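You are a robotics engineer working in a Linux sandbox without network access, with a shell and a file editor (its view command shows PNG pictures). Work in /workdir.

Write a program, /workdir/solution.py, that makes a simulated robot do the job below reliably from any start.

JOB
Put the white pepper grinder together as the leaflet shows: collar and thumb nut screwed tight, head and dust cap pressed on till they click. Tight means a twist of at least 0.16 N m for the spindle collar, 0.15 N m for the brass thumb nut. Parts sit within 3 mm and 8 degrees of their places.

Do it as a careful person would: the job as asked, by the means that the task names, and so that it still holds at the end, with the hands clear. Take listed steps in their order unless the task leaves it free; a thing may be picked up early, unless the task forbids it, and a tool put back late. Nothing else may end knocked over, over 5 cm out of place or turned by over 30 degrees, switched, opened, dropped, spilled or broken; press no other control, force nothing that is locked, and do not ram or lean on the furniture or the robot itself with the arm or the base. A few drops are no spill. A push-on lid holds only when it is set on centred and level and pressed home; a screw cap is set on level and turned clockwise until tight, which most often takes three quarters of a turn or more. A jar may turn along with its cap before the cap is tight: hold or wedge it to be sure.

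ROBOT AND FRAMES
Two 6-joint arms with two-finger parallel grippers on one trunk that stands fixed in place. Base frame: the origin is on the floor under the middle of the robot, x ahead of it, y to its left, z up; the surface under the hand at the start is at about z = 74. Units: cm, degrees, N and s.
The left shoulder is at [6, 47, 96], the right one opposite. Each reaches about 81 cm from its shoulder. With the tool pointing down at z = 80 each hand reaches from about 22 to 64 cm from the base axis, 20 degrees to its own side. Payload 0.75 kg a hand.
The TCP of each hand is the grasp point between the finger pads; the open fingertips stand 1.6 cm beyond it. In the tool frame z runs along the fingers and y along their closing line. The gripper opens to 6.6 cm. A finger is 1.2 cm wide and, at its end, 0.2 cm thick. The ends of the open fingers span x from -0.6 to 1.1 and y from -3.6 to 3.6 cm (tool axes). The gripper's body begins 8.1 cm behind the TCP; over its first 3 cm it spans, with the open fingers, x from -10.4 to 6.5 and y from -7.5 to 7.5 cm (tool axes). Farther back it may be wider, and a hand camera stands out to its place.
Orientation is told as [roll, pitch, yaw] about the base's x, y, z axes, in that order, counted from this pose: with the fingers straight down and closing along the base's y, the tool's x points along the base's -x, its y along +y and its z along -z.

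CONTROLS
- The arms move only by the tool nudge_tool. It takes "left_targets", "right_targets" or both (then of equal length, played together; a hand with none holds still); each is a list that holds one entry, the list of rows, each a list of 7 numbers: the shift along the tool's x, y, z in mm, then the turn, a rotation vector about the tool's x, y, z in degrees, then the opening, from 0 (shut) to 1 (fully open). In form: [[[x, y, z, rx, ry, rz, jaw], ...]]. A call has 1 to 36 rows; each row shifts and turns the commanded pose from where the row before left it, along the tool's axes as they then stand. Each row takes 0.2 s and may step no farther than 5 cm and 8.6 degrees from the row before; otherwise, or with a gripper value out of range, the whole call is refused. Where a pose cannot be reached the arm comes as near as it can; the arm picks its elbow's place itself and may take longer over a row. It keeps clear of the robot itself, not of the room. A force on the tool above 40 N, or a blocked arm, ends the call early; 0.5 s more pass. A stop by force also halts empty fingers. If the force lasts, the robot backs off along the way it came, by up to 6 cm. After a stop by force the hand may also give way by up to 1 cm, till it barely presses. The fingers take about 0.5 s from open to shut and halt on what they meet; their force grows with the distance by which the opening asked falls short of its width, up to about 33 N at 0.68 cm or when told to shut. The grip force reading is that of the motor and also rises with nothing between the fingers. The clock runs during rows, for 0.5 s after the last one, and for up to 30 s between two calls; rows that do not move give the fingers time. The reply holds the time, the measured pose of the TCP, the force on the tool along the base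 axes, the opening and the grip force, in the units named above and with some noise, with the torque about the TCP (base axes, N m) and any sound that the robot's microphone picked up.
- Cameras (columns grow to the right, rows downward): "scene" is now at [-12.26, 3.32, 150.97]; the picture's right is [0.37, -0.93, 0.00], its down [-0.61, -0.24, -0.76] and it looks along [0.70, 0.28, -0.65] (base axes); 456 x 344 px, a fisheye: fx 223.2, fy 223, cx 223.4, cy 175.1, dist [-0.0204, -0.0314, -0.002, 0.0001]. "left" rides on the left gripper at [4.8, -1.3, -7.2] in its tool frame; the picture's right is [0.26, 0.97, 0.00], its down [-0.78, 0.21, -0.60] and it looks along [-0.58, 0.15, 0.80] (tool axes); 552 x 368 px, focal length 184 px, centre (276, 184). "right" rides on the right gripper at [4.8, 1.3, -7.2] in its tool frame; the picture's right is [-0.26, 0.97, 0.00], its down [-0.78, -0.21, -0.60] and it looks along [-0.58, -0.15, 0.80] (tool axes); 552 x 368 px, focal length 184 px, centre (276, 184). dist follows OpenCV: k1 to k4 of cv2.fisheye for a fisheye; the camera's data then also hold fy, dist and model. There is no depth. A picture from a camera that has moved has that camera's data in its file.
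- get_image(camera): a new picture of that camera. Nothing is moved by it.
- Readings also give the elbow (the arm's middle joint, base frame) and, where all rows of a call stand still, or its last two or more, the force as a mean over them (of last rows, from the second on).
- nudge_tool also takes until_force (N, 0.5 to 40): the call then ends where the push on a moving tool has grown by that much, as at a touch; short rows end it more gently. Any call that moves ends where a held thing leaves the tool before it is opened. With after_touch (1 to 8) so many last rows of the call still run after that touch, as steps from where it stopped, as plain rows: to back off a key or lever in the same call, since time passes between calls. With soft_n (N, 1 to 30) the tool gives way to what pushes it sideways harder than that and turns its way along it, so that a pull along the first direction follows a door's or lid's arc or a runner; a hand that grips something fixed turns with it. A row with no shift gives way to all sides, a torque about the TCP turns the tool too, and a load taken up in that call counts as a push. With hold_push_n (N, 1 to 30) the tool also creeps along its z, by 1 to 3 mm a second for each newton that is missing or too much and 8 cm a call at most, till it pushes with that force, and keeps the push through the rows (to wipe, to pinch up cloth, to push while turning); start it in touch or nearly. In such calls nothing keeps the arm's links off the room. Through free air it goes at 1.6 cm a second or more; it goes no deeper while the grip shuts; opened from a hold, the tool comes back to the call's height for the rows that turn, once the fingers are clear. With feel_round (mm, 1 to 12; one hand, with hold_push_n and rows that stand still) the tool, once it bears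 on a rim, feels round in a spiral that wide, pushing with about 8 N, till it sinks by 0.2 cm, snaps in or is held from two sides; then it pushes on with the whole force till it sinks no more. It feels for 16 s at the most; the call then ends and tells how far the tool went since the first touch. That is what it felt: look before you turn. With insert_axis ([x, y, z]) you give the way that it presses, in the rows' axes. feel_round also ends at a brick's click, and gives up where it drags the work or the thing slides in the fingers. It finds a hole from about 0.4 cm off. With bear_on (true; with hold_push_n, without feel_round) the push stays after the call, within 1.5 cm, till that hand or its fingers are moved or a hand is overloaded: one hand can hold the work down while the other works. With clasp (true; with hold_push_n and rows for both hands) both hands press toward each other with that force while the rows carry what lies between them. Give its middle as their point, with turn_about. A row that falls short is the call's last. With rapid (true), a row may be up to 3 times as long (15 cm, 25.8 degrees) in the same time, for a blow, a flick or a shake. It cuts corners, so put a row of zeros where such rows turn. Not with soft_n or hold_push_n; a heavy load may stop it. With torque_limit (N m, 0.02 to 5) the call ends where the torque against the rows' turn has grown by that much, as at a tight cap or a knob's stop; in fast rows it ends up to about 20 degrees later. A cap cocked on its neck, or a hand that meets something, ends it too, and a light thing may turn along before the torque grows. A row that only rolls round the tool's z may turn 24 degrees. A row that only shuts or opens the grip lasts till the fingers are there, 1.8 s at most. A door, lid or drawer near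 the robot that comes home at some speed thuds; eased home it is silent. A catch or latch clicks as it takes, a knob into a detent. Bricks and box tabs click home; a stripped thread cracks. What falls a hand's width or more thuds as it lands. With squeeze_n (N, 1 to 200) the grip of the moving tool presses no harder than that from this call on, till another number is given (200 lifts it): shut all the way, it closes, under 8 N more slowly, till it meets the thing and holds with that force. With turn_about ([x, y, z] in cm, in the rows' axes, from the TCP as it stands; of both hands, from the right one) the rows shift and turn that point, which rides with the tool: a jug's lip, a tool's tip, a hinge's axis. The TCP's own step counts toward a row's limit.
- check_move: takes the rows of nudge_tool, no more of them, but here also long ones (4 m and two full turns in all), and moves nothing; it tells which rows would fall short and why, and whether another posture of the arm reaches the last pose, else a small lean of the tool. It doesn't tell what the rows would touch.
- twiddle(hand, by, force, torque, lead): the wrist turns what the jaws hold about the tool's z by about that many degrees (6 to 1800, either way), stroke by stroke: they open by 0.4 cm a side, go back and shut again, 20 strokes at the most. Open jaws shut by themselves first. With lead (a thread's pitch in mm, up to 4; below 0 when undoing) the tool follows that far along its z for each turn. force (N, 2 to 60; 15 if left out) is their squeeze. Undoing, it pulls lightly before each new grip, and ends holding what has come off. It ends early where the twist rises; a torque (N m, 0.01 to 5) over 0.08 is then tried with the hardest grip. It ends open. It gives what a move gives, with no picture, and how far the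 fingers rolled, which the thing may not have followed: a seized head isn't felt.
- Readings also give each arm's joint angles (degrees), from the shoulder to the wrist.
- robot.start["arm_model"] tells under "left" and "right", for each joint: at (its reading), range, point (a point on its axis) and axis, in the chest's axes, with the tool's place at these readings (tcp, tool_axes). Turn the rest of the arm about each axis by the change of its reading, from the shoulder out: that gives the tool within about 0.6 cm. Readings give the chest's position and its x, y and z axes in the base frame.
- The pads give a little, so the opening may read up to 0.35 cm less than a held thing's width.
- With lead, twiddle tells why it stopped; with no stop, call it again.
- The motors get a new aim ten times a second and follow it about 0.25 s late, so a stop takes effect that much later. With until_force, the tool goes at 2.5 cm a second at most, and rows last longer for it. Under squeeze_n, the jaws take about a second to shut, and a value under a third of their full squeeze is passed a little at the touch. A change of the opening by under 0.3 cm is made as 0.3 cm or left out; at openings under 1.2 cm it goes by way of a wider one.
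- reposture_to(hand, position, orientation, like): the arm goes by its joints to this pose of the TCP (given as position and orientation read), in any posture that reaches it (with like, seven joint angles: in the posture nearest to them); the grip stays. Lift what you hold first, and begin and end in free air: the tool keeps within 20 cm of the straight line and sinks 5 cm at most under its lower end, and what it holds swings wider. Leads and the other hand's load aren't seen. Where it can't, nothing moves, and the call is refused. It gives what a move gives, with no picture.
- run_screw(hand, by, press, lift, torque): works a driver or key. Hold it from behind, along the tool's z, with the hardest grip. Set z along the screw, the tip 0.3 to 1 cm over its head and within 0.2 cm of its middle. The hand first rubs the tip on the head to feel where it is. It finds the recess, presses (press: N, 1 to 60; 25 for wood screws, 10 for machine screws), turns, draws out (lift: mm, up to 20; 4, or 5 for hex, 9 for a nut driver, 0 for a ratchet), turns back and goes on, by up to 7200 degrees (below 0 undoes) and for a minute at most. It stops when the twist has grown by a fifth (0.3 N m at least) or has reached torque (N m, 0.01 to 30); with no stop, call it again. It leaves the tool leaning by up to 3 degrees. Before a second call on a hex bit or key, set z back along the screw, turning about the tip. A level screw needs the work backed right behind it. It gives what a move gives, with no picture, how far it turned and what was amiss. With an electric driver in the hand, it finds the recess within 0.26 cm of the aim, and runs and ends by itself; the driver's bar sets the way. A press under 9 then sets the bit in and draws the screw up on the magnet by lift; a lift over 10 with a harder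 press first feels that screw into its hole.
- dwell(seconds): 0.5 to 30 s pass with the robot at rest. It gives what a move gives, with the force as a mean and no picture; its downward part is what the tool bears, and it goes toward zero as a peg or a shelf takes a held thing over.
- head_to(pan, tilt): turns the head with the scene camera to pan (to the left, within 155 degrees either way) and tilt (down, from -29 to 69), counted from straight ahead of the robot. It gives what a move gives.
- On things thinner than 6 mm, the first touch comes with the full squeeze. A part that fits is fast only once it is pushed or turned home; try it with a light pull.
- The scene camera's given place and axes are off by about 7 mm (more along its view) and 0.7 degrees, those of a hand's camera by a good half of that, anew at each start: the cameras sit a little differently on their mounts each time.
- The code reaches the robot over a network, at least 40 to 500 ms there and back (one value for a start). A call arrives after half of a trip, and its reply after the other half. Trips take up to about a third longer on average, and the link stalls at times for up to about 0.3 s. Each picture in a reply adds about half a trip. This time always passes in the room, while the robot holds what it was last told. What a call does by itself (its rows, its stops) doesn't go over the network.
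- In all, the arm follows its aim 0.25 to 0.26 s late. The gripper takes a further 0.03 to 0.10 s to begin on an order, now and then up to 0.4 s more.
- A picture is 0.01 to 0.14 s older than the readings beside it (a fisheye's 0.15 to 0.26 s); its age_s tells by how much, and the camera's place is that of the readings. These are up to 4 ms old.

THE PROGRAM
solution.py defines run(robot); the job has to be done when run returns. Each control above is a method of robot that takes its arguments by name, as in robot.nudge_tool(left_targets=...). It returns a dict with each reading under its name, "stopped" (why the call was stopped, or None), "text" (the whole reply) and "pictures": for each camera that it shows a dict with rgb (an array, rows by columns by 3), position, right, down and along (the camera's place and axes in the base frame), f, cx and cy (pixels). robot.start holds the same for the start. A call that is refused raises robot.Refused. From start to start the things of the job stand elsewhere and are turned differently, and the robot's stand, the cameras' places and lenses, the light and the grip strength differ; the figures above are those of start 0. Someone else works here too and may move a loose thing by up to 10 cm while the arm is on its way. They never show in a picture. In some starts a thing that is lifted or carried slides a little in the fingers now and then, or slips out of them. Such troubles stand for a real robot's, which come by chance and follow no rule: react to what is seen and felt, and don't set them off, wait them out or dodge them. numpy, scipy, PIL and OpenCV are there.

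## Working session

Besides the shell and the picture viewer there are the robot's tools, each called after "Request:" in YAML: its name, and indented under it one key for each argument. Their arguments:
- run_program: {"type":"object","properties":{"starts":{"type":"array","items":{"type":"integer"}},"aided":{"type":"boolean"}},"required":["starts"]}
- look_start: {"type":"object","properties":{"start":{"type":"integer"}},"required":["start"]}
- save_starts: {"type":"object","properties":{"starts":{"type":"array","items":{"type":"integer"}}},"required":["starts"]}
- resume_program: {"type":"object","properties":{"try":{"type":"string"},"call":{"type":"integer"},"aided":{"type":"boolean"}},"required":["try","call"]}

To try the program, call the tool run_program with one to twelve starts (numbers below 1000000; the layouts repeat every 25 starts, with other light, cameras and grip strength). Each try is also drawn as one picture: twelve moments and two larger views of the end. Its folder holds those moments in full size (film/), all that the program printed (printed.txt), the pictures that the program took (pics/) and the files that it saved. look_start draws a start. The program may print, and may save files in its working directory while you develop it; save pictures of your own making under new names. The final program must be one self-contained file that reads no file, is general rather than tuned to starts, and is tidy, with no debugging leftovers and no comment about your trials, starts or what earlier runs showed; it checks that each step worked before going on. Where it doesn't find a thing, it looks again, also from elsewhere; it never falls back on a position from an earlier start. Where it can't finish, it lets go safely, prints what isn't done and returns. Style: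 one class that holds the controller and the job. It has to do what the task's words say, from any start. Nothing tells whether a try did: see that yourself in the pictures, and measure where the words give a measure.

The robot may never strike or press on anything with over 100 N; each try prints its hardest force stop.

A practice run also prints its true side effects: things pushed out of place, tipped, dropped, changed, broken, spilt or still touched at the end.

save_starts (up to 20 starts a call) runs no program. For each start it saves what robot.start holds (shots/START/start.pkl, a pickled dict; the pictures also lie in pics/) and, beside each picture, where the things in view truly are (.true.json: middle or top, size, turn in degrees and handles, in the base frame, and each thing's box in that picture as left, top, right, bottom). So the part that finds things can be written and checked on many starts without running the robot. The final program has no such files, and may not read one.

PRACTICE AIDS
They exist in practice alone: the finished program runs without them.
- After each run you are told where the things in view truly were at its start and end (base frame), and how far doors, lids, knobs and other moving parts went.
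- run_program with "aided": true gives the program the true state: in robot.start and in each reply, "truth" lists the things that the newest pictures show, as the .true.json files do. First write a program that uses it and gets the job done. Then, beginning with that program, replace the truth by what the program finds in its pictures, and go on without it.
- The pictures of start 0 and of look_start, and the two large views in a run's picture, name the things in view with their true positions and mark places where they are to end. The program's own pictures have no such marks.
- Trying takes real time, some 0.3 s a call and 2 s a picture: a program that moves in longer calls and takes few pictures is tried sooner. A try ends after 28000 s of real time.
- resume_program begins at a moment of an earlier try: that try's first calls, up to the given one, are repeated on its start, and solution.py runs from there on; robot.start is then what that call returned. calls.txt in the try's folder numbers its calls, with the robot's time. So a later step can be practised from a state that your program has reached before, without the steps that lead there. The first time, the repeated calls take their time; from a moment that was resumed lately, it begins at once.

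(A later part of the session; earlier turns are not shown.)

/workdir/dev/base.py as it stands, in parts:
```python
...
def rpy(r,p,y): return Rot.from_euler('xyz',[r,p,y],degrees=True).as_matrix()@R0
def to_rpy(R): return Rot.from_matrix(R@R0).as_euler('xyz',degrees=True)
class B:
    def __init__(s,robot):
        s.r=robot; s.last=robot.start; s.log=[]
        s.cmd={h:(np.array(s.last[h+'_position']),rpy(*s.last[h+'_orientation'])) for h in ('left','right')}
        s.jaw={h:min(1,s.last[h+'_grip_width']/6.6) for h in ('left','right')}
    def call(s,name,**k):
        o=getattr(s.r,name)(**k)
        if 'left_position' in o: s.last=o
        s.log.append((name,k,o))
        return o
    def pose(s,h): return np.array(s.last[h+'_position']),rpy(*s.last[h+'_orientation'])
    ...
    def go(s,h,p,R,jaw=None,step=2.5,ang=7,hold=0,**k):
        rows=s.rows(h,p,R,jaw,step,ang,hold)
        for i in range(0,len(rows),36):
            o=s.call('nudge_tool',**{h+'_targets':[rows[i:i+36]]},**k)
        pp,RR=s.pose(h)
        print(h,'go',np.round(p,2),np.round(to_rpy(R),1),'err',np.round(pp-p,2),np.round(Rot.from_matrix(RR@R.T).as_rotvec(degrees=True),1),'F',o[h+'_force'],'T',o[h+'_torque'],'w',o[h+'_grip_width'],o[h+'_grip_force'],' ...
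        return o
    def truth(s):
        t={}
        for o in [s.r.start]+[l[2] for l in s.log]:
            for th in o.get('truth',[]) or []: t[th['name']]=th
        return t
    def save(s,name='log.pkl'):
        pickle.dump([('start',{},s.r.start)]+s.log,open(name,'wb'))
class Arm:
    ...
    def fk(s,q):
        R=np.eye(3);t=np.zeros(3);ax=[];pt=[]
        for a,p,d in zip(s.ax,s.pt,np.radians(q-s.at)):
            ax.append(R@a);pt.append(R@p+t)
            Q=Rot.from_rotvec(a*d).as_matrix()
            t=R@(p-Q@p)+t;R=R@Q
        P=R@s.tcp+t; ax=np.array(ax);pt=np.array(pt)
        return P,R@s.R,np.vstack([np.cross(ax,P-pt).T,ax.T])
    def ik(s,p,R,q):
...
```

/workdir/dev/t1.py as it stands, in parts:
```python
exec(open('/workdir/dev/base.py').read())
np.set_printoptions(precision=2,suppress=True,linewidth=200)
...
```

```bash
cd /workdir/runs/004_start0; grep -v ' go ' printed.txt; ls pics/*.png
```

```text
     err [ 0.05 -0.22 -0.2 ] dq [ 0.12  0.92 -0.38  0.38  0.21 -0.03] qc [ 26.58 -15.82 118.38   0.02  77.49  26.53] F [10.3, -5.9, 4.3] 2.6
     err [-0.41 -0.05  0.36] dq [ 0.18 -0.79  0.51  0.18  0.45  0.23] qc [29.42 19.59 84.49  0.02 75.95 29.37] F [-11.2, -6.1, -0.8] 4.6
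    dwell err [-0.3  -0.01  0.29] dq [ 0.08 -0.59  0.41  0.18  0.25  0.13] qc [29.42 19.59 84.49  0.02 75.95 29.37] F [-9.5, -5.2, -0.5] 6.1
    dwell err [-0.27  0.    0.3 ] dq [ 0.08 -0.59  0.31  0.18  0.25  0.13] qc [29.42 19.59 84.49  0.02 75.95 29.37] F [-9.0, -5.6, 0.3] 7.5
    dwell err [-0.22  0.01  0.3 ] dq [ 0.08 -0.59  0.21  0.18  0.15  0.13] qc [29.42 19.59 84.49  0.02 75.95 29.37] F [-6.2, -3.7, 0.5] 11.4
     err [0.15 0.19 0.79] dq [ 0.08 -0.74 -0.52  0.27  0.62  0.14] qc [29.42 26.84 93.42  0.03 59.78 29.36] F [1.7, 1.0, 5.1] 13.2
    dwell err [0.12 0.18 0.71] dq [ 0.08 -0.64 -0.42  0.27  0.42  0.14] qc [29.42 26.84 93.42  0.03 59.78 29.36] F [2.0, 1.0, 5.4] 14.7
    dwell err [0.08 0.19 0.63] dq [ 0.08 -0.64 -0.32  0.27  0.42  0.14] qc [29.42 26.84 93.42  0.03 59.78 29.36] F [0.5, 0.0, 5.4] 17.6
     err [-0.21  0.05 -1.52] dq [ 0.08  1.71  0.31  0.28 -0.25  0.13] qc [29.42 19.59 84.49  0.02 75.95 29.37] F [1.0, 0.4, -7.2] 19.3
    dwell err [-0.17  0.06 -1.43] dq [ 0.08  1.71  0.21  0.28 -0.05  0.13] qc [29.42 19.59 84.49  0.02 75.95 29.37] F [0.3, 0.2, -6.7] 20.7
    dwell err [-0.13  0.08 -1.28] dq [ 0.08  1.61  0.01  0.28 -0.05  0.13] qc [29.42 19.59 84.49  0.02 75.95 29.37] F [2.1, 1.2, -5.9] 23.7
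     err [-0.19  0.04 -1.51] dq [ 0.08  1.75  0.29  0.28 -0.17  0.13] qc [29.42 19.45 84.11  0.02 76.47 29.37] F [0.3, -0.8, -7.3] 24.9
     err [-0.15  0.06 -1.51] dq [ 0.08  1.78  0.17  0.28 -0.08  0.13] qc [29.42 19.32 83.73  0.02 76.98 29.37] F [1.3, 0.3, -7.6] 26.0
     err [-0.17  0.04 -1.51] dq [-0.02  1.71  0.25  0.28 -0.1   0.03] qc [29.42 19.19 83.35  0.02 77.5  29.37] F [0.2, 0.4, -6.8] 27.2
     err [-0.19  0.03 -1.57] dq [-0.02  1.74  0.45  0.28 -0.22  0.03] qc [29.42 19.06 82.95  0.02 78.02 29.37] F [0.7, 0.8, -7.6] 28.3
     err [-0.22  0.01 -1.55] dq [-0.02  1.66  0.55  0.28 -0.24  0.03] qc [29.42 18.94 82.55  0.02 78.54 29.37] F [1.3, 0.4, -7.6] 29.4
     err [-0.24  0.   -1.52] dq [-0.02  1.57  0.56  0.28 -0.17  0.03] qc [29.42 18.83 82.14  0.02 79.07 29.37] F [1.1, -0.2, -7.2] 30.6
     err [-0.21  0.   -1.16] dq [-0.02  1.46  0.05  0.28  0.35  0.03] qc [29.42 18.94 82.55  0.02 78.55 29.37] F [2.8, 1.1, -3.6] 31.8
     err [-0.1   0.06 -0.84] dq [-0.02  1.34 -0.35  0.28  0.58  0.03] qc [29.42 19.06 82.95  0.02 78.02 29.37] F [5.5, 4.2, -1.0] 33.0
     err [-0.01  0.11 -0.63] dq [-0.02  1.11 -0.55  0.28  0.5   0.03] qc [29.42 19.19 83.35  0.02 77.5  29.37] F [11.0, 6.9, 1.9] 34.2
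     err [ 0.03  0.12 -0.44] dq [-0.02  0.98 -0.63  0.28  0.51  0.03] qc [29.42 19.32 83.73  0.02 76.99 29.37] F [9.3, 5.8, 2.6] 35.3
     err [-0.04  0.07 -0.48] dq [-0.02  0.85 -0.31  0.28  0.43  0.03] qc [29.42 19.45 84.11  0.02 76.47 29.37] F [10.5, 6.1, 2.3] 36.7
     err [ 0.01  0.08 -0.3 ] dq [-0.02  0.71 -0.49  0.28  0.45  0.03] qc [29.42 19.59 84.49  0.02 75.95 29.37] F [9.3, 5.3, 3.1] 37.8
     err [-0.02  0.09 -0.17] dq [-0.02  0.46 -0.45  0.28  0.46  0.03] qc [29.42 19.74 84.85  0.02 75.44 29.37] F [8.3, 4.5, 2.9] 39.0
     err [0.05 0.12 0.02] dq [-0.02  0.31 -0.62  0.28  0.47  0.03] qc [29.42 19.89 85.22  0.02 74.93 29.37] F [7.3, 3.3, 4.1] 40.2
     err [0.02 0.1  0.14] dq [-0.02  0.16 -0.57  0.28  0.58  0.03] qc [29.42 20.04 85.57  0.02 74.42 29.37] F [4.0, 1.9, 3.3] 41.3
     err [0.08 0.11 0.26] dq [-0.02 -0.   -0.62  0.28  0.49  0.03] qc [29.42 20.2  85.92  0.02 73.91 29.37] F [3.9, 3.7, 4.8] 42.5
     err [0.04 0.08 0.33] dq [-0.02 -0.17 -0.46  0.28  0.39  0.03] qc [29.42 20.37 86.26  0.02 73.41 29.37] F [4.3, 2.7, 4.4] 43.7
     err [0.11 0.15 0.59] dq [-0.02 -0.24 -0.7   0.28  0.5   0.03] qc [29.42 20.54 86.6   0.02 72.9  29.37] F [2.1, 1.2, 5.4] 44.9
     err [ 0.08 -0.12  0.55] dq [-0.36 -0.51 -0.27  0.28  0.34 -0.3 ] qc [29.76 20.81 86.17  0.02 73.06 29.7 ] F [-1.7, -1.5, 2.5] 46.1
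     err [-0.07 -0.14  0.31] dq [-0.29 -0.49  0.17  0.28  0.19 -0.23] qc [30.09 21.09 85.73  0.02 73.21 30.03] F [-10.8, -7.0, -2.2] 47.2
     err [-0.06 -0.22  0.29] dq [-0.32 -0.57  0.31  0.28  0.02 -0.26] qc [30.42 21.37 85.29  0.02 73.38 30.36] F [-11.5, -7.9, -1.6] 48.4
     err [-0.06 -0.14  0.29] dq [-0.24 -0.56  0.36  0.28 -0.04 -0.19] qc [30.74 21.66 84.84  0.02 73.54 30.69] F [-11.4, -7.4, -2.0] 49.5
     err [-0.07 -0.16  0.29] dq [-0.27 -0.65  0.42  0.28 -0.11 -0.21] qc [31.07 21.95 84.38  0.02 73.71 31.01] F [-11.6, -8.4, -2.2] 50.8
     err [-0.04 -0.11  0.36] dq [-0.19 -0.64  0.28  0.28  0.02 -0.24] qc [31.39 22.24 83.92  0.02 73.88 31.34] F [-11.9, -7.5, -2.8] 52.0
     err [-0.03  0.2   0.36] dq [ 0.13 -0.35 -0.28  0.28  0.19  0.09] qc [31.07 21.95 84.38  0.02 73.71 31.01] F [-5.3, -1.5, 0.9] 53.1
     err [-0.04  0.3   0.28] dq [ 0.26  0.04 -0.54  0.28  0.36  0.21] qc [30.74 21.66 84.84  0.02 73.54 30.69] F [4.5, 3.0, 3.6] 54.2
     err [0.01 0.27 0.09] dq [ 0.18  0.33 -0.59  0.28  0.42  0.24] qc [30.42 21.37 85.29  0.02 73.38 30.36] F [6.2, 4.1, 3.4] 55.4
     err [-0.06  0.18 -0.2 ] dq [ 0.11  0.61 -0.53  0.28  0.49  0.17] qc [30.09 21.09 85.73  0.02 73.21 30.03] F [7.8, 5.9, 1.8] 56.6
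     err [-0.05  0.17 -0.39] dq [ 0.04  0.79 -0.57  0.28  0.54  0.1 ] qc [29.76 20.81 86.17  0.02 73.06 29.7 ] F [10.3, 7.0, 1.5] 57.8
     err [-0.07  0.15 -0.64] dq [ 0.08  1.06 -0.4   0.28  0.4   0.13] qc [29.42 20.54 86.6   0.02 72.9  29.37] F [11.1, 7.3, 1.1] 58.9
     err [ 0.13 -0.18  0.94] dq [-0.19 -0.75 -0.45  1.15 -0.24 -0.81] qc [  39.19   15.35  101.45 -106.95   18.84  114.61] F [0.7, -0.4, 3.3] 62.1
     err [-0.27  0.02  0.25] dq [ 0.09 -0.67  0.5   0.94 -0.08 -1.04] qc [ 32.91  38.27  66.6  -87.54  12.48  90.84] F [-11.7, -7.0, 3.3] 65.1
     err [-0.27  0.16  0.15] dq [ 0.18 -0.55  0.75 -0.54 -0.23  0.  ] qc [ 32.42  49.75  43.45 -45.16  17.03  47.1 ] F [-14.4, -11.9, 2.0] 67.2
     err [0.09 0.18 0.85] dq [ 0.09  0.03 -1.21  2.73  0.35 -2.54] qc [ 32.41  52.37  50.01 -76.13  12.35  79.04] F [0.0, 1.2, 2.6] 69.4
     err [-0.04  0.23  0.76] dq [ 0.2  -0.5  -0.19 -0.35  0.18  0.52] qc [ 32.3   58.    49.49 -75.75  11.92  79.68] F [-1.4, -0.3, 2.9] 71.6
     err [ 0.1  -0.14  0.18] dq [-0.09  0.12 -0.79  1.91  0.65 -2.1 ] qc [ 35.69  65.58  27.89 -41.61  15.65  43.3 ] F [-9.8, -12.5, 6.0] 74.0
     err [ 13.74  16.89 -14.66] dq [  2.47  45.6  -41.8  -20.2  -21.42   9.76] qc [ 33.13  10.8   95.7  -43.9   37.12  60.24] F [-7.2, -5.3, 1.3] 76.4
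     err [ 17.97  11.03 -20.18] dq [  1.53  44.58 -25.94  -4.12 -31.88 -16.42] qc [ 30.37  -3.18 105.34   0.02  77.88  30.32] F [12.5, 7.9, -6.4] 79.1
     err [-0.26  0.39 -0.27] dq [-0.2  -0.55  0.78  1.94 -0.24 -0.99] qc [  39.2    15.35  101.42 -106.84   18.84  114.49] F [-9.9, 8.9, 1.6] 82.7
     err [-0.18 -0.01 -0.39] dq [ 0.11 -0.08  0.34  1.44  0.54 -1.16] qc [ 30.69  46.38  49.76 -48.84  13.76  50.76] F [-14.7, 12.2, 2.8] 85.8
     err [0.1  0.32 0.03] dq [-0.22 -0.18  0.02  2.8   0.14 -2.11] qc [ 32.42  52.38  49.98 -76.    12.36  78.91] F [-4.6, 3.0, 4.7] 88.2
     err [-0.05  0.11 -0.41] dq [-0.01  0.19 -0.06  2.48  0.26 -2.1 ] qc [ 32.31  58.01  49.46 -75.58  11.94  79.5 ] F [-11.3, 7.8, 9.0] 90.5
unreachable [72, 4, 103] 0.42052527037355025
     err [ 0.05  0.15 -0.46] dq [-0.09  0.39 -0.32  0.42  0.51 -0.21] qc [ 35.69  65.61  27.82 -41.52  15.69  43.21] F [-11.4, 14.7, 7.4] 93.0
pics/000_left.png
pics/000_right.png
pics/000_scene.png
pics/053_right.png
pics/056_right.png
pics/058_right.png
pics/060_right.png
pics/063_right.png
pics/065_right.png
pics/070_left.png
pics/073_left.png
pics/075_left.png
pics/077_left.png
pics/080_left.png
```

```bash
cd /workdir/runs/004_start0/pics; python3 -c "
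import cv2,numpy as np
ims=[cv2.resize(cv2.imread(f'{n}.png')[::-1,::-1],None,fx=1.7,fy=1.7,interpolation=cv2.INTER_CUBIC) for n in ['060_right','063_right','075_left','080_left']]
cv2.imwrite('/tmp/m.png',np.vstack([np.hstack(ims[i*2:i*2+2]) for i in range(2)]))
"
```

```text
(no output)
```

View /tmp/m.png

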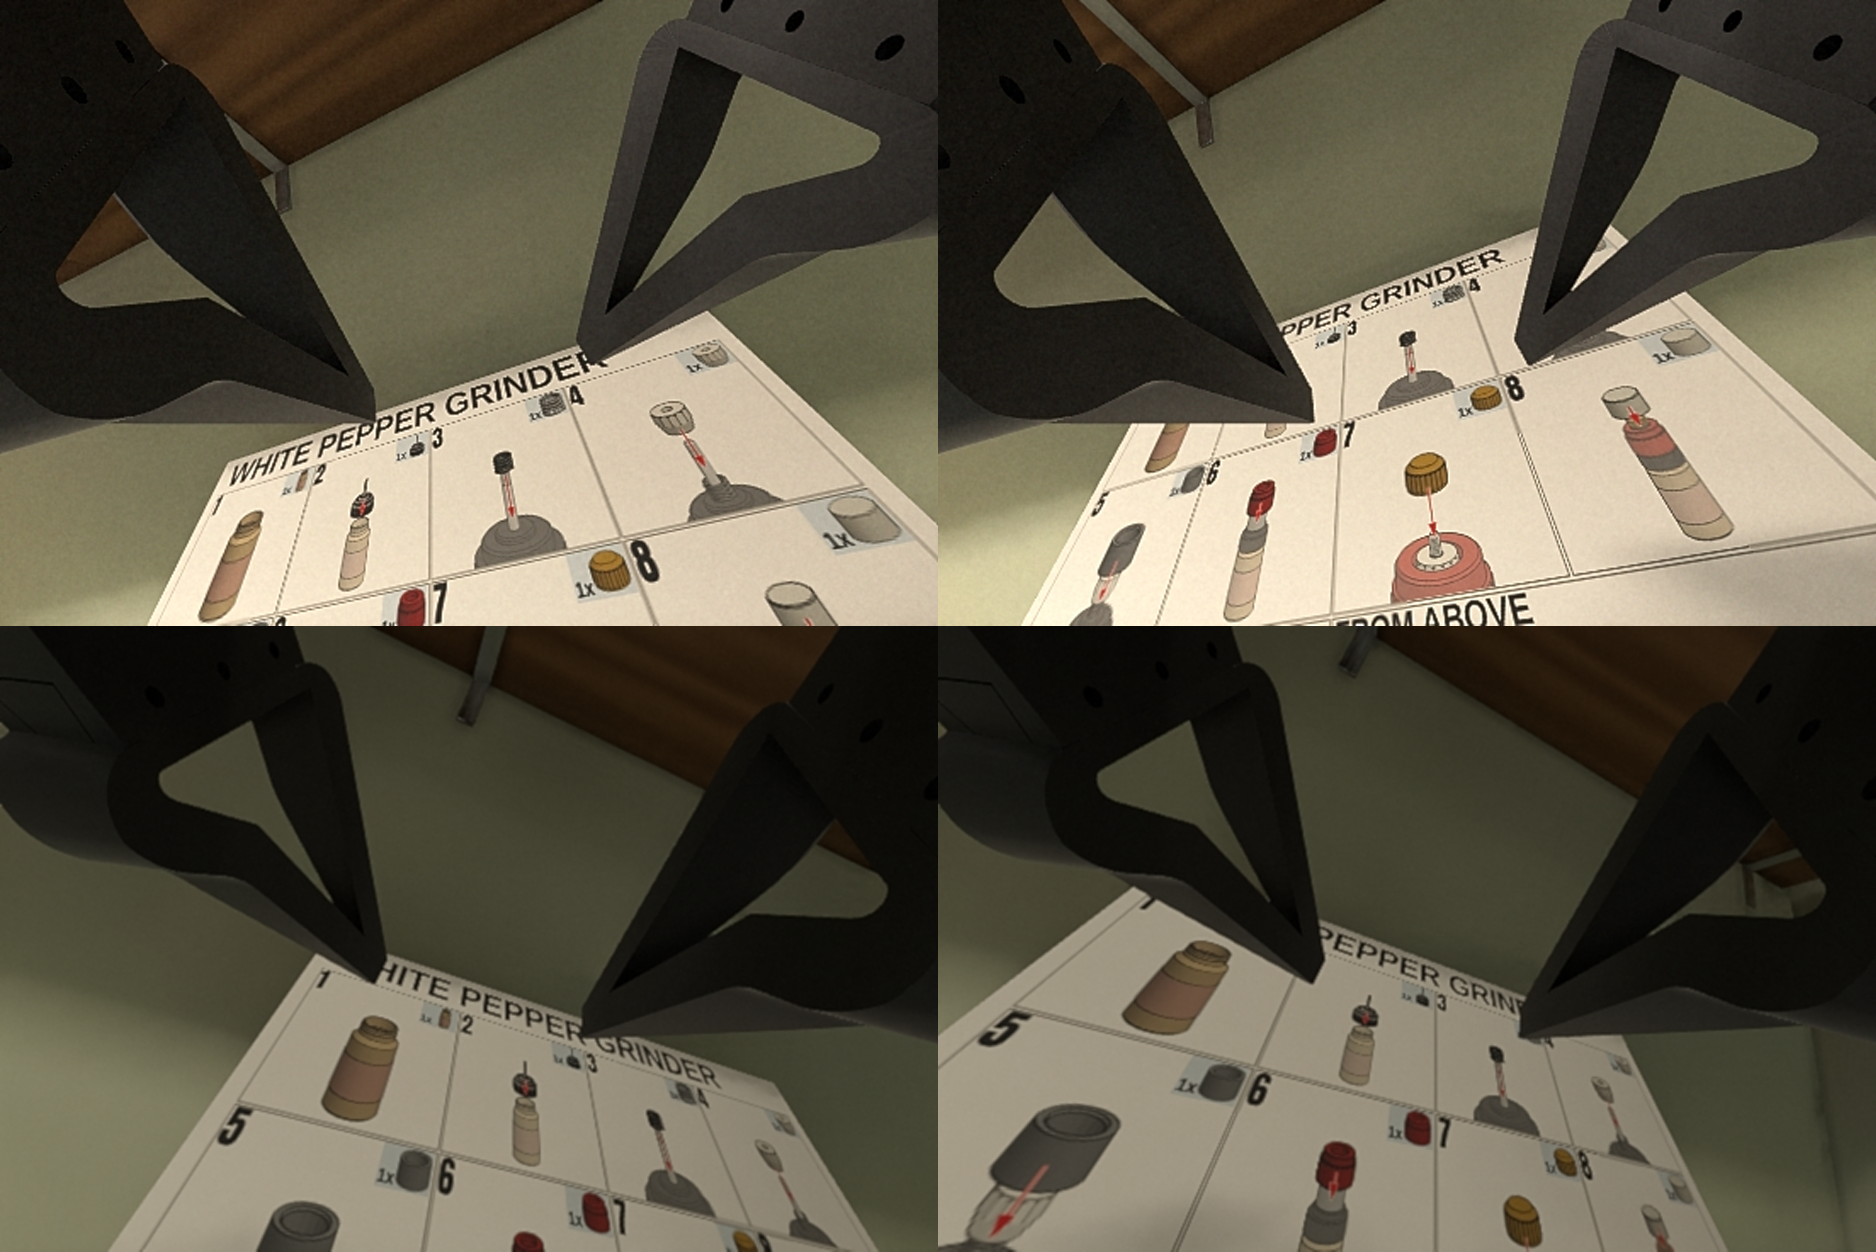

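```bash
cd /workdir; python3 - <<'EOF'
import re
s=open('dev/base.py').read()
s=s.replace("""        pp,RR=s.pose(h)
        print(h""","""            if o['stopped']:
                print('STOP',o['stopped']); s.cmd[h]=s.pose(h); break
        pp,RR=s.pose(h)
        if s.verbose: print(h""").replace("class B:\n","class B:\n    verbose=False\n").replace("s.log.append((name,k,o))","s.log.append((name,k,o)); o['cmd']=dict(s.cmd)")
s+='''
def aim(h,p,tilt,dyaw=0):
    """tool leaning outward from the shoulder by tilt"""
    sh=np.array([6,47 if h=='left' else -47]); d=np.array(p[:2])-sh
    return rpy(0,-tilt,np.degrees(np.arctan2(d[1],d[0]))+dyaw)
'''
open('dev/base.py','w').write(s)
EOF
cat > dev/e3.py <<'EOF'
def run(robot):
    b=B(robot)
    np.set_printoptions(precision=2,suppress=True,linewidth=200)
    A={h:Arm(robot.start,h) for h in ('left','right')}
    def q(h): return np.array(b.last[h+'_joint angles'])[Arm.J]
    def go(h,p,R,pic=True,**k):
        qc,e=A[h].ik(np.array(p,float),R,q(h))
        if e>0.01 or qc[2]<25: print('unreachable',p,e); return
        b.go(h,p,R,step=2,hold=2,**k)
        if pic: b.call('get_image',camera=h)
    T=b.truth()
    b.call('head_to',pan=0,tilt=50)
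    for h,tray in (('left','teal tray'),('right','purple tray')):
        c=np.array(T[tray]['centre']); c[2]=0
        sg=1 if h=='left' else -1
        go(h,c+[-12,0,100],rpy(0,0,0))
        for d,t,dy in [([-8,0,95],0,0),([-4,0,92],0,0),([-4,2*sg,88],0,0),([-4,2*sg,88],0,45),([-4,2*sg,88],0,90),([-4,2*sg,88],0,45),([-4,2*sg,88],0,-45),([-4,2*sg,88],0,-90),([-4,2*sg,88],0,-45),([-4,2*sg,88],0,0),
                       ([0,0,88],20,0),([2,0,88],35,0),([-12,0,88],0,0),([-18,0,86],20,0),([-12,4*sg,88],35,0),([-12,4*sg,81],50,0),([-9,7*sg,80],50,0),([-11,-2*sg,81],50,0),([-14,0,95],20,0)]:
            p=c+d; go(h,p,aim(h,p,t,dy))
        go(h,[32,30*sg,98],rpy(0,0,0),False)
    h='right'; c=np.array(T['white pepper jar']['centre']); c[2]=0
    u=c-[6,-47,0]; u/=np.linalg.norm(u)
    for back,z,t in [(8,98,0),(4,92,0),(2,89,10),(0,89,25),(8,89,35),(8,86,50),(8,81,50),(5,81,50),(10,90,30)]:
        p=c-u*back+[0,0,z]; go(h,p,aim(h,p,t))
    b.call('get_image',camera='scene')
    b.save()
EOF
cat dev/base.py dev/e3.py > solution.py
```

```text
(no output)
```

Request:
run_program:
  starts: [1]
  aided: true

```text
start 1: the program crashed; ended at 1 s after 1 calls; force stops 0; side effects: none; picture: runs/005_start1/film.png
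truly, at the start (base frame, cm): white pepper jar middle [52.8, 5.3, 78.8], turned -92.0 degrees; coil spring middle [52.2, 25.5, 74.9], turned 89.0 degrees; cone burr middle [60.2, 25.3, 75.2], turned 89.0 degrees; ring burr middle [60.0, 16.8, 75.5], turned 89.0 degrees; spindle collar middle [52.0, 17.0, 77.7], turned 89.0 degrees; grinder head middle [51.5, -21.2, 76.2], turned 89.0 degrees; brass thumb nut middle [55.4, -29.8, 75.1], turned 89.0 degrees; dust cap middle [60.0, -21.4, 75.9], turned 89.0 degrees; purple tray middle [55.5, -25.3, 74.7], turned -91.0 degrees
truly, at the end (base frame, cm): white pepper jar middle [52.8, 5.3, 78.8], turned -92.0 degrees; coil spring middle [52.2, 25.5, 74.9], turned 89.0 degrees; cone burr middle [60.2, 25.3, 75.2], turned 89.0 degrees; ring burr middle [60.0, 16.8, 75.5], turned 89.0 degrees; spindle collar middle [52.0, 17.0, 77.7], turned 89.0 degrees; grinder head middle [51.5, -21.2, 76.2], turned 89.0 degrees; brass thumb nut middle [55.4, -29.8, 75.1], turned 89.0 degrees; dust cap middle [60.0, -21.4, 75.9], turned 89.0 degrees; purple tray middle [55.5, -25.3, 74.7], turned -91.0 degrees
Traceback (most recent call last):
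  File "solution.py", line 90, in run
    c=np.array(T[tray]['centre']); c[2]=0
               ~^^^^^^
KeyError: 'teal tray'
```

```bash
cd /workdir; cat > dev/t2.py <<'EOF'
exec(open('/workdir/dev/base.py').read())
import sys
np.set_printoptions(precision=2,suppress=True,linewidth=200)
L=pickle.load(open(sys.argv[1]+'/log.pkl','rb'))
st=L[0][2]
A={h:Arm(st,h) for h in ('left','right')}
D={'left':[],'right':[]}
for n,k,o in L[1:]:
    if n!='nudge_tool':continue
    h='left' if 'left_targets' in k else 'right'
    q=np.array(o[h+'_joint angles'])[Arm.J]
    P,R,J=A[h].fk(q)
    qc,e=A[h].ik(*o['cmd'][h],q)
    J=J.copy();J[:3]/=100
    tau=J.T@np.r_[o[h+'_force'],o[h+'_torque']]
    print(h[0],q,q-qc,tau)
    D[h].append((q-qc,tau))
for h in D:
    d=np.array(D[h])
    for j in range(6): print(h,j,np.polyfit(d[:,0,j],d[:,1,j],1),np.corrcoef(d[:,0,j],d[:,1,j])[0,1])
EOF
python3 dev/t2.py runs/005_start1
```

```text
Traceback (most recent call last):
  File "/workdir/dev/t2.py", line 4, in <module>
    L=pickle.load(open(sys.argv[1]+'/log.pkl','rb'))
                  ~~~~^^^^^^^^^^^^^^^^^^^^^^^^^^^^^
FileNotFoundError: [Errno 2] No such file or directory: 'runs/005_start1/log.pkl'
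```

```bash
cd /workdir; sed -i "s/    T=b.truth()/    go('left',[30,35,100],rpy(0,0,0),False); b.call('head_to',pan=0,tilt=50); b.call('get_image',camera='scene'); T=b.truth()/" dev/e3.py; cat dev/base.py dev/e3.py > solution.py
```

```text
(no output)
```

Request:
run_program:
  starts: [1]
  aided: true

```text
start 1: the program ran to its end; ended at 111 s after 97 calls; force stops 0; side effects: none; picture: runs/006_start1/film.png
truly, at the start (base frame, cm): white pepper jar middle [52.8, 5.3, 78.8], turned -92.0 degrees; coil spring middle [52.2, 25.5, 74.9], turned 89.0 degrees; cone burr middle [60.2, 25.3, 75.2], turned 89.0 degrees; ring burr middle [60.0, 16.8, 75.5], turned 89.0 degrees; spindle collar middle [52.0, 17.0, 77.7], turned 89.0 degrees; grinder head middle [51.5, -21.2, 76.2], turned 89.0 degrees; brass thumb nut middle [55.4, -29.8, 75.1], turned 89.0 degrees; dust cap middle [60.0, -21.4, 75.9], turned 89.0 degrees; purple tray middle [55.5, -25.3, 74.7], turned -91.0 degrees
truly, at the end (base frame, cm): white pepper jar middle [52.8, 5.3, 78.8], turned -92.0 degrees; coil spring middle [52.2, 25.5, 74.9], turned 89.0 degrees; cone burr middle [60.2, 25.3, 75.2], turned 89.0 degrees; ring burr middle [60.0, 16.8, 75.5], turned 89.0 degrees; spindle collar middle [52.0, 17.0, 77.7], turned 89.0 degrees; grinder head middle [51.5, -21.2, 76.2], turned 89.0 degrees; dust cap middle [60.0, -21.4, 75.9], turned 89.0 degrees; purple tray middle [55.5, -25.3, 74.7], turned -91.0 degrees; teal tray middle [56.1, 20.9, 74.7], turned -91.0 degrees; leaflet middle [82.2, -1.2, 87.3], turned -87.0 degrees
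unreachable [47.47 -0.66 98.  ] 4.786153146079882
unreachable [50.13  2.32 92.  ] 6.938584493079758
unreachable [51.47  3.81 89.  ] 5.0312302836784
unreachable [52.8  5.3 89. ] 4.11873503508691
```

```bash
cd /workdir; python3 dev/t2.py runs/006_start1 | awk 'NR<=22 || NR>50'
```

```text
l [ 26.3 -15.  118.    0.6  77.6  26.2] [-0.19  0.79 -0.33  0.57  0.1  -0.25] [ 0.03 -0.02 -3.13 -0.02 -1.87  0.02]
l [34.2 20.3 73.2  0.6 86.4 34.2] [-0.17 -0.59  0.39  0.57  0.06 -0.12] [-0.29  0.84  4.04 -0.19  2.63 -0.07]
l [31.9 29.1 69.2  0.6 82.3  0. ] [ 0.14 -0.16  0.24  0.6   0.48  0.08] [0.44 1.1  4.12 0.24 3.09 0.04]
l [29.7 38.1 59.6  0.6 82.6 -0.2] [ 0.21 -0.15  0.37  0.6   0.03 -0.13] [ 0.41  1.76  4.7   0.18  3.35 -0.01]
l [27.7 38.2 67.5  0.6 74.8 -0.3] [ 0.13  0.28 -0.12  0.6   0.29 -0.23] [-0.12 -1.36 -2.56  0.   -1.38  0.  ]
l [27.7 38.2 67.5  0.6 74.9 44.6] [ 0.14  0.29 -0.13  0.56  0.41 -0.31] [-0.02 -1.07 -1.84  0.03 -1.02 -0.  ]
l [27.6 38.2 67.4  0.7 74.8 89.8] [ 0.05  0.3  -0.26  0.65  0.36 -0.1 ] [-0.37  1.66  3.79 -0.08  2.27  0.03]
l [27.6 38.2 67.4  0.5 74.8 45.1] [ 0.04  0.29 -0.23  0.46  0.31  0.19] [-0.05 -0.53  0.18  0.11  0.54  0.07]
l [ 27.6  38.2  67.2   0.7  74.8 -44.9] [ 0.02  0.29 -0.44  0.73  0.32  0.16] [ 0.01 -0.1  -0.04  0.05 -0.06  0.06]
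l [ 27.6  38.2  67.2   0.7  74.8 -90. ] [ 0.02  0.31 -0.48  0.74  0.37  0.05] [ 0.22 -1.08 -0.85  0.14 -0.26  0.05]
l [ 27.6  38.3  67.6   0.6  74.6 -45.3] [ 0.02  0.39 -0.04  0.63  0.12 -0.24] [ 0.02  0.47  0.63  0.01  0.14 -0.04]
l [27.6 38.3 67.6  0.7 74.7 -0.5] [ 0.03  0.38 -0.02  0.7   0.19 -0.43] [ 0.67  0.93  1.87  0.27  0.98 -0.02]
l [27.6 35.3 77.4  0.8 49.2 -0.3] [ 0.11  1.37  0.24  0.78  0.25 -0.22] [ 0.22  0.34 -4.04 -0.02 -2.87 -0.05]
l [26.7 32.3 88.   1.1 26.8 -0.7] [ 0.12  1.47  0.26  1.05  0.33 -0.59] [-0.63  0.13 -3.72  0.04 -2.02  0.11]
l [34.6 28.  87.5  0.3 66.2  0. ] [0.22 1.35 0.21 0.3  0.09 0.08] [-0.16  2.61  2.05 -0.2   0.17 -0.04]
l [ 39.2  12.3 118.6   1.1  30.2  -0.6] [ 0.13  0.97 -0.55  1.06  0.64 -0.48] [-0.09  0.6  -2.96  0.02 -1.59  0.02]
l [ 30.4   9.9 123.6   2.2  12.6  -2. ] [ 0.33  0.94 -0.13  2.06  0.25 -1.79] [ 0.08  0.79 -2.53  0.05 -1.08  0.04]
l [ 30.3  21.3 134.3  -1.2 -26.1   1.8] [ 0.24 -1.21 -0.08 -1.11  0.75  1.79] [-0.12 -2.62 -2.3  -0.01 -0.91 -0.05]
l [ 25.4  24.7 132.2  -0.4 -26.8   1.1] [ 0.53 -0.93  0.77 -0.32  0.22  1.1 ] [ 0.27 -1.66  1.22 -0.12  0.14 -0.07]
l [ 35.9  25.7 125.8  -0.1 -21.7   0.9] [ 0.25 -0.61  0.42 -0.   -0.06  0.88] [-0.13 -0.95  2.11  0.05  0.28  0.02]
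l [ 35.9   8.6 105.    0.5  47.9   0.1] [ 0.08  0.97  0.77  0.48 -0.28  0.2 ] [-0.05  2.83  2.27  0.04  0.31  0.03]
l [ 33.   -6.2 113.3   0.6  73.2  32.3] [-0.11  0.69 -0.09  0.57 -0.33 -0.76] [ 0.48 -0.25 -3.44  0.21 -2.37 -0.03]
left 2 [ 3.42 -0.14] 0.44192154048967847
left 3 [0.05 0.01] 0.21957638028248094
left 4 [-0.35  0.01] -0.051910473769678785
left 5 [-0.02  0.  ] -0.27036110169590016
right 0 [0.07 0.1 ] 0.026207914573305804
right 1 [ 1.08 -0.29] 0.6125133325411598
right 2 [4.21 0.21] 0.6341176404030846
right 3 [ 0.01 -0.  ] 0.14997561905748877
right 4 [ 0.65 -0.31] 0.17469111065173937
right 5 [-0.01 -0.02] -0.2051718444901295
```

```bash
cd /workdir; cat > dev/mont.py <<'EOF'
import cv2,numpy as np,sys,pickle
# usage: mont.py run cols scale idx...   (idx = index among pictures in the log)
run,cols,sc=sys.argv[1],int(sys.argv[2]),float(sys.argv[3])
L=pickle.load(open(run+'/log.pkl','rb'))
P=[(n,k,o) for n,k,o in L if n=='get_image']
idx=[int(a) for a in sys.argv[4:]] or range(len(P))
ims=[]
for i in idx:
    c,p=list(P[i][2]['pictures'].items())[0]
    im=p['rgb'][...,::-1]
    if c!='scene': im=im[::-1,::-1]
    else: im=cv2.resize(im,(552,368))
    im=cv2.resize(im,None,fx=sc,fy=sc,interpolation=cv2.INTER_CUBIC if sc>1 else cv2.INTER_AREA)
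    cv2.putText(im,f'{i} {c}',(5,18),0,.6,(0,255,255),2); ims.append(im)
while len(ims)%cols: ims.append(ims[0]*0)
cv2.imwrite('/tmp/m.png',np.vstack([np.hstack(ims[i:i+cols]) for i in range(0,len(ims),cols)]))
print(len(P))
EOF
python3 dev/mont.py runs/006_start1 7 0.5
```

```text
47
```

View /tmp/m.png

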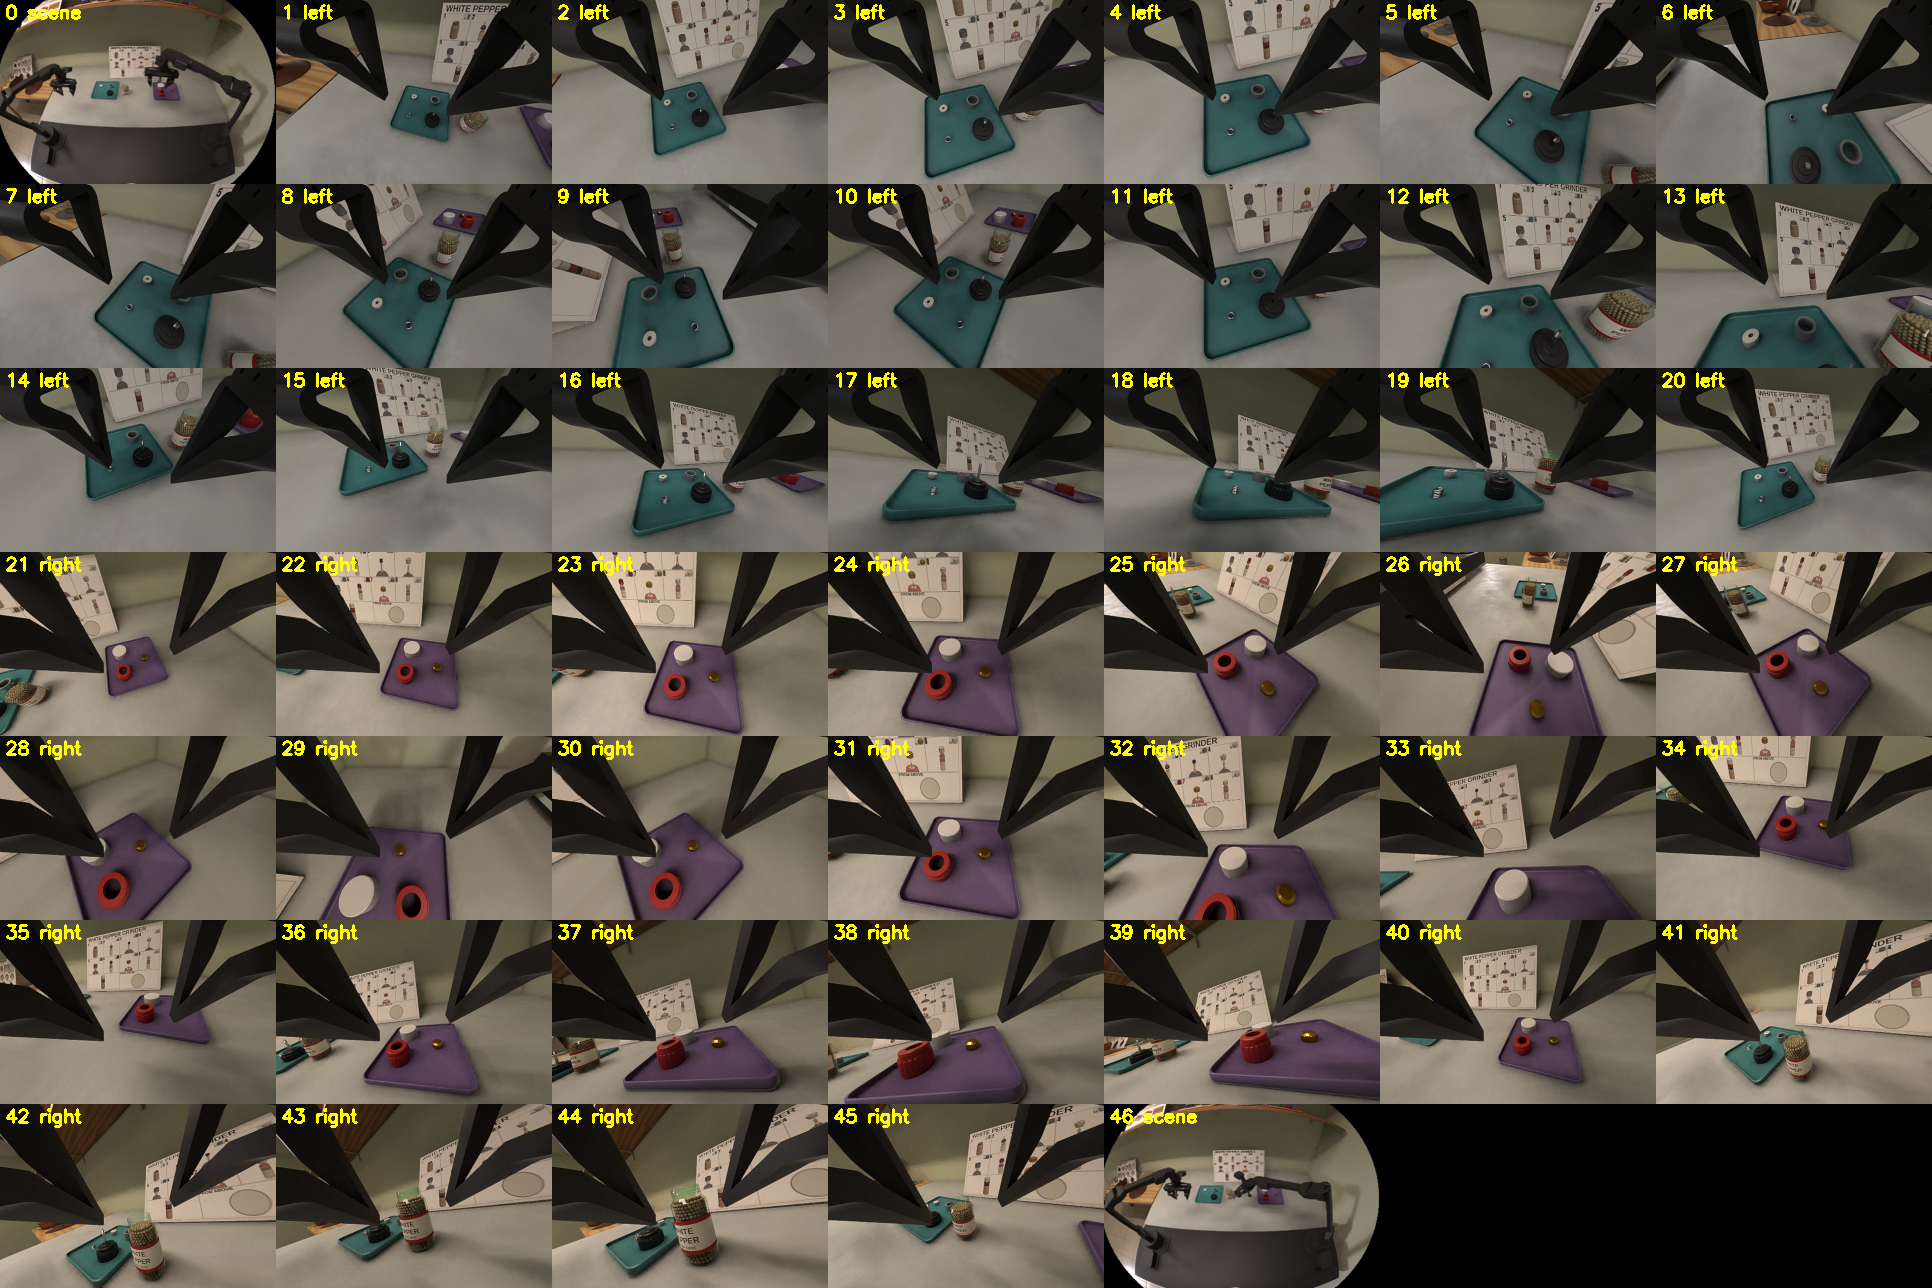

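```bash
cd /workdir; cat > dev/util.py <<'EOF'
import cv2,numpy as np,pickle
exec(open('/workdir/dev/base.py').read())
np.set_printoptions(precision=2,suppress=True,linewidth=200)
def load(run):
    L=pickle.load(open(run+'/log.pkl','rb')); P=[]; last=L[0][2]
    for n,k,o in L:
        if 'left_position' in o: last=o
        if n=='get_image':
            c,p=list(o['pictures'].items())[0]; p=dict(p); p['cam']=c; p['last']=last; p['truth']=o.get('truth'); P.append(p)
    return L,P
def camR(p): return Rot.from_matrix(np.array([p['right'],p['down'],p['along']]).T).as_matrix()
def virt(p,target,fov_cm,size=600,R=None,pos=None,gain=1):
    """level virtual view of the target point"""
    R=camR(p) if R is None else R; pos=p['position'] if pos is None else pos
    d=np.array(target)-pos; D=np.linalg.norm(d); z=d/D
    x=np.cross(z,[0,0,1]); x/=np.linalg.norm(x); y=np.cross(z,x)
    g=(np.arange(size)-size/2+.5)/size*fov_cm
    X=d+g[None,:,None]*x+g[:,None,None]*y
    c=X@R; u=c[...,0]/c[...,2]*p['f']+p['cx']-.5; v=c[...,1]/c[...,2]*p['f']+p['cy']-.5
    im=cv2.remap(p['rgb'][...,::-1].copy(),u.astype('f4'),v.astype('f4'),cv2.INTER_CUBIC)
    return np.clip(255*(im/255.)**(1/gain),0,255).astype('u1')
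def save(ims,cols,f='/tmp/m.png'):
    ims=list(ims)
    while len(ims)%cols: ims.append(ims[0]*0)
    cv2.imwrite(f,np.vstack([np.hstack(ims[i:i+cols]) for i in range(0,len(ims),cols)]))
EOF
python3 - <<'EOF'
exec(open('/workdir/dev/util.py').read())
L,P=load('runs/006_start1')
save([virt(P[19],[52,17,77.7],11,gain=1.6),virt(P[39],[51.5,-21.2,76.2],10,gain=1.3),virt(P[44],[52.8,5.3,78.8],14,gain=1.3),
virt(P[19],[52.2,25.5,75],7,gain=1.3),virt(P[13],[60,21,75.5],15,gain=1.3),virt(P[38],[55.4,-29.8,75.1],7,gain=1.3)],3)
EOF
```

```text
(no output)
```

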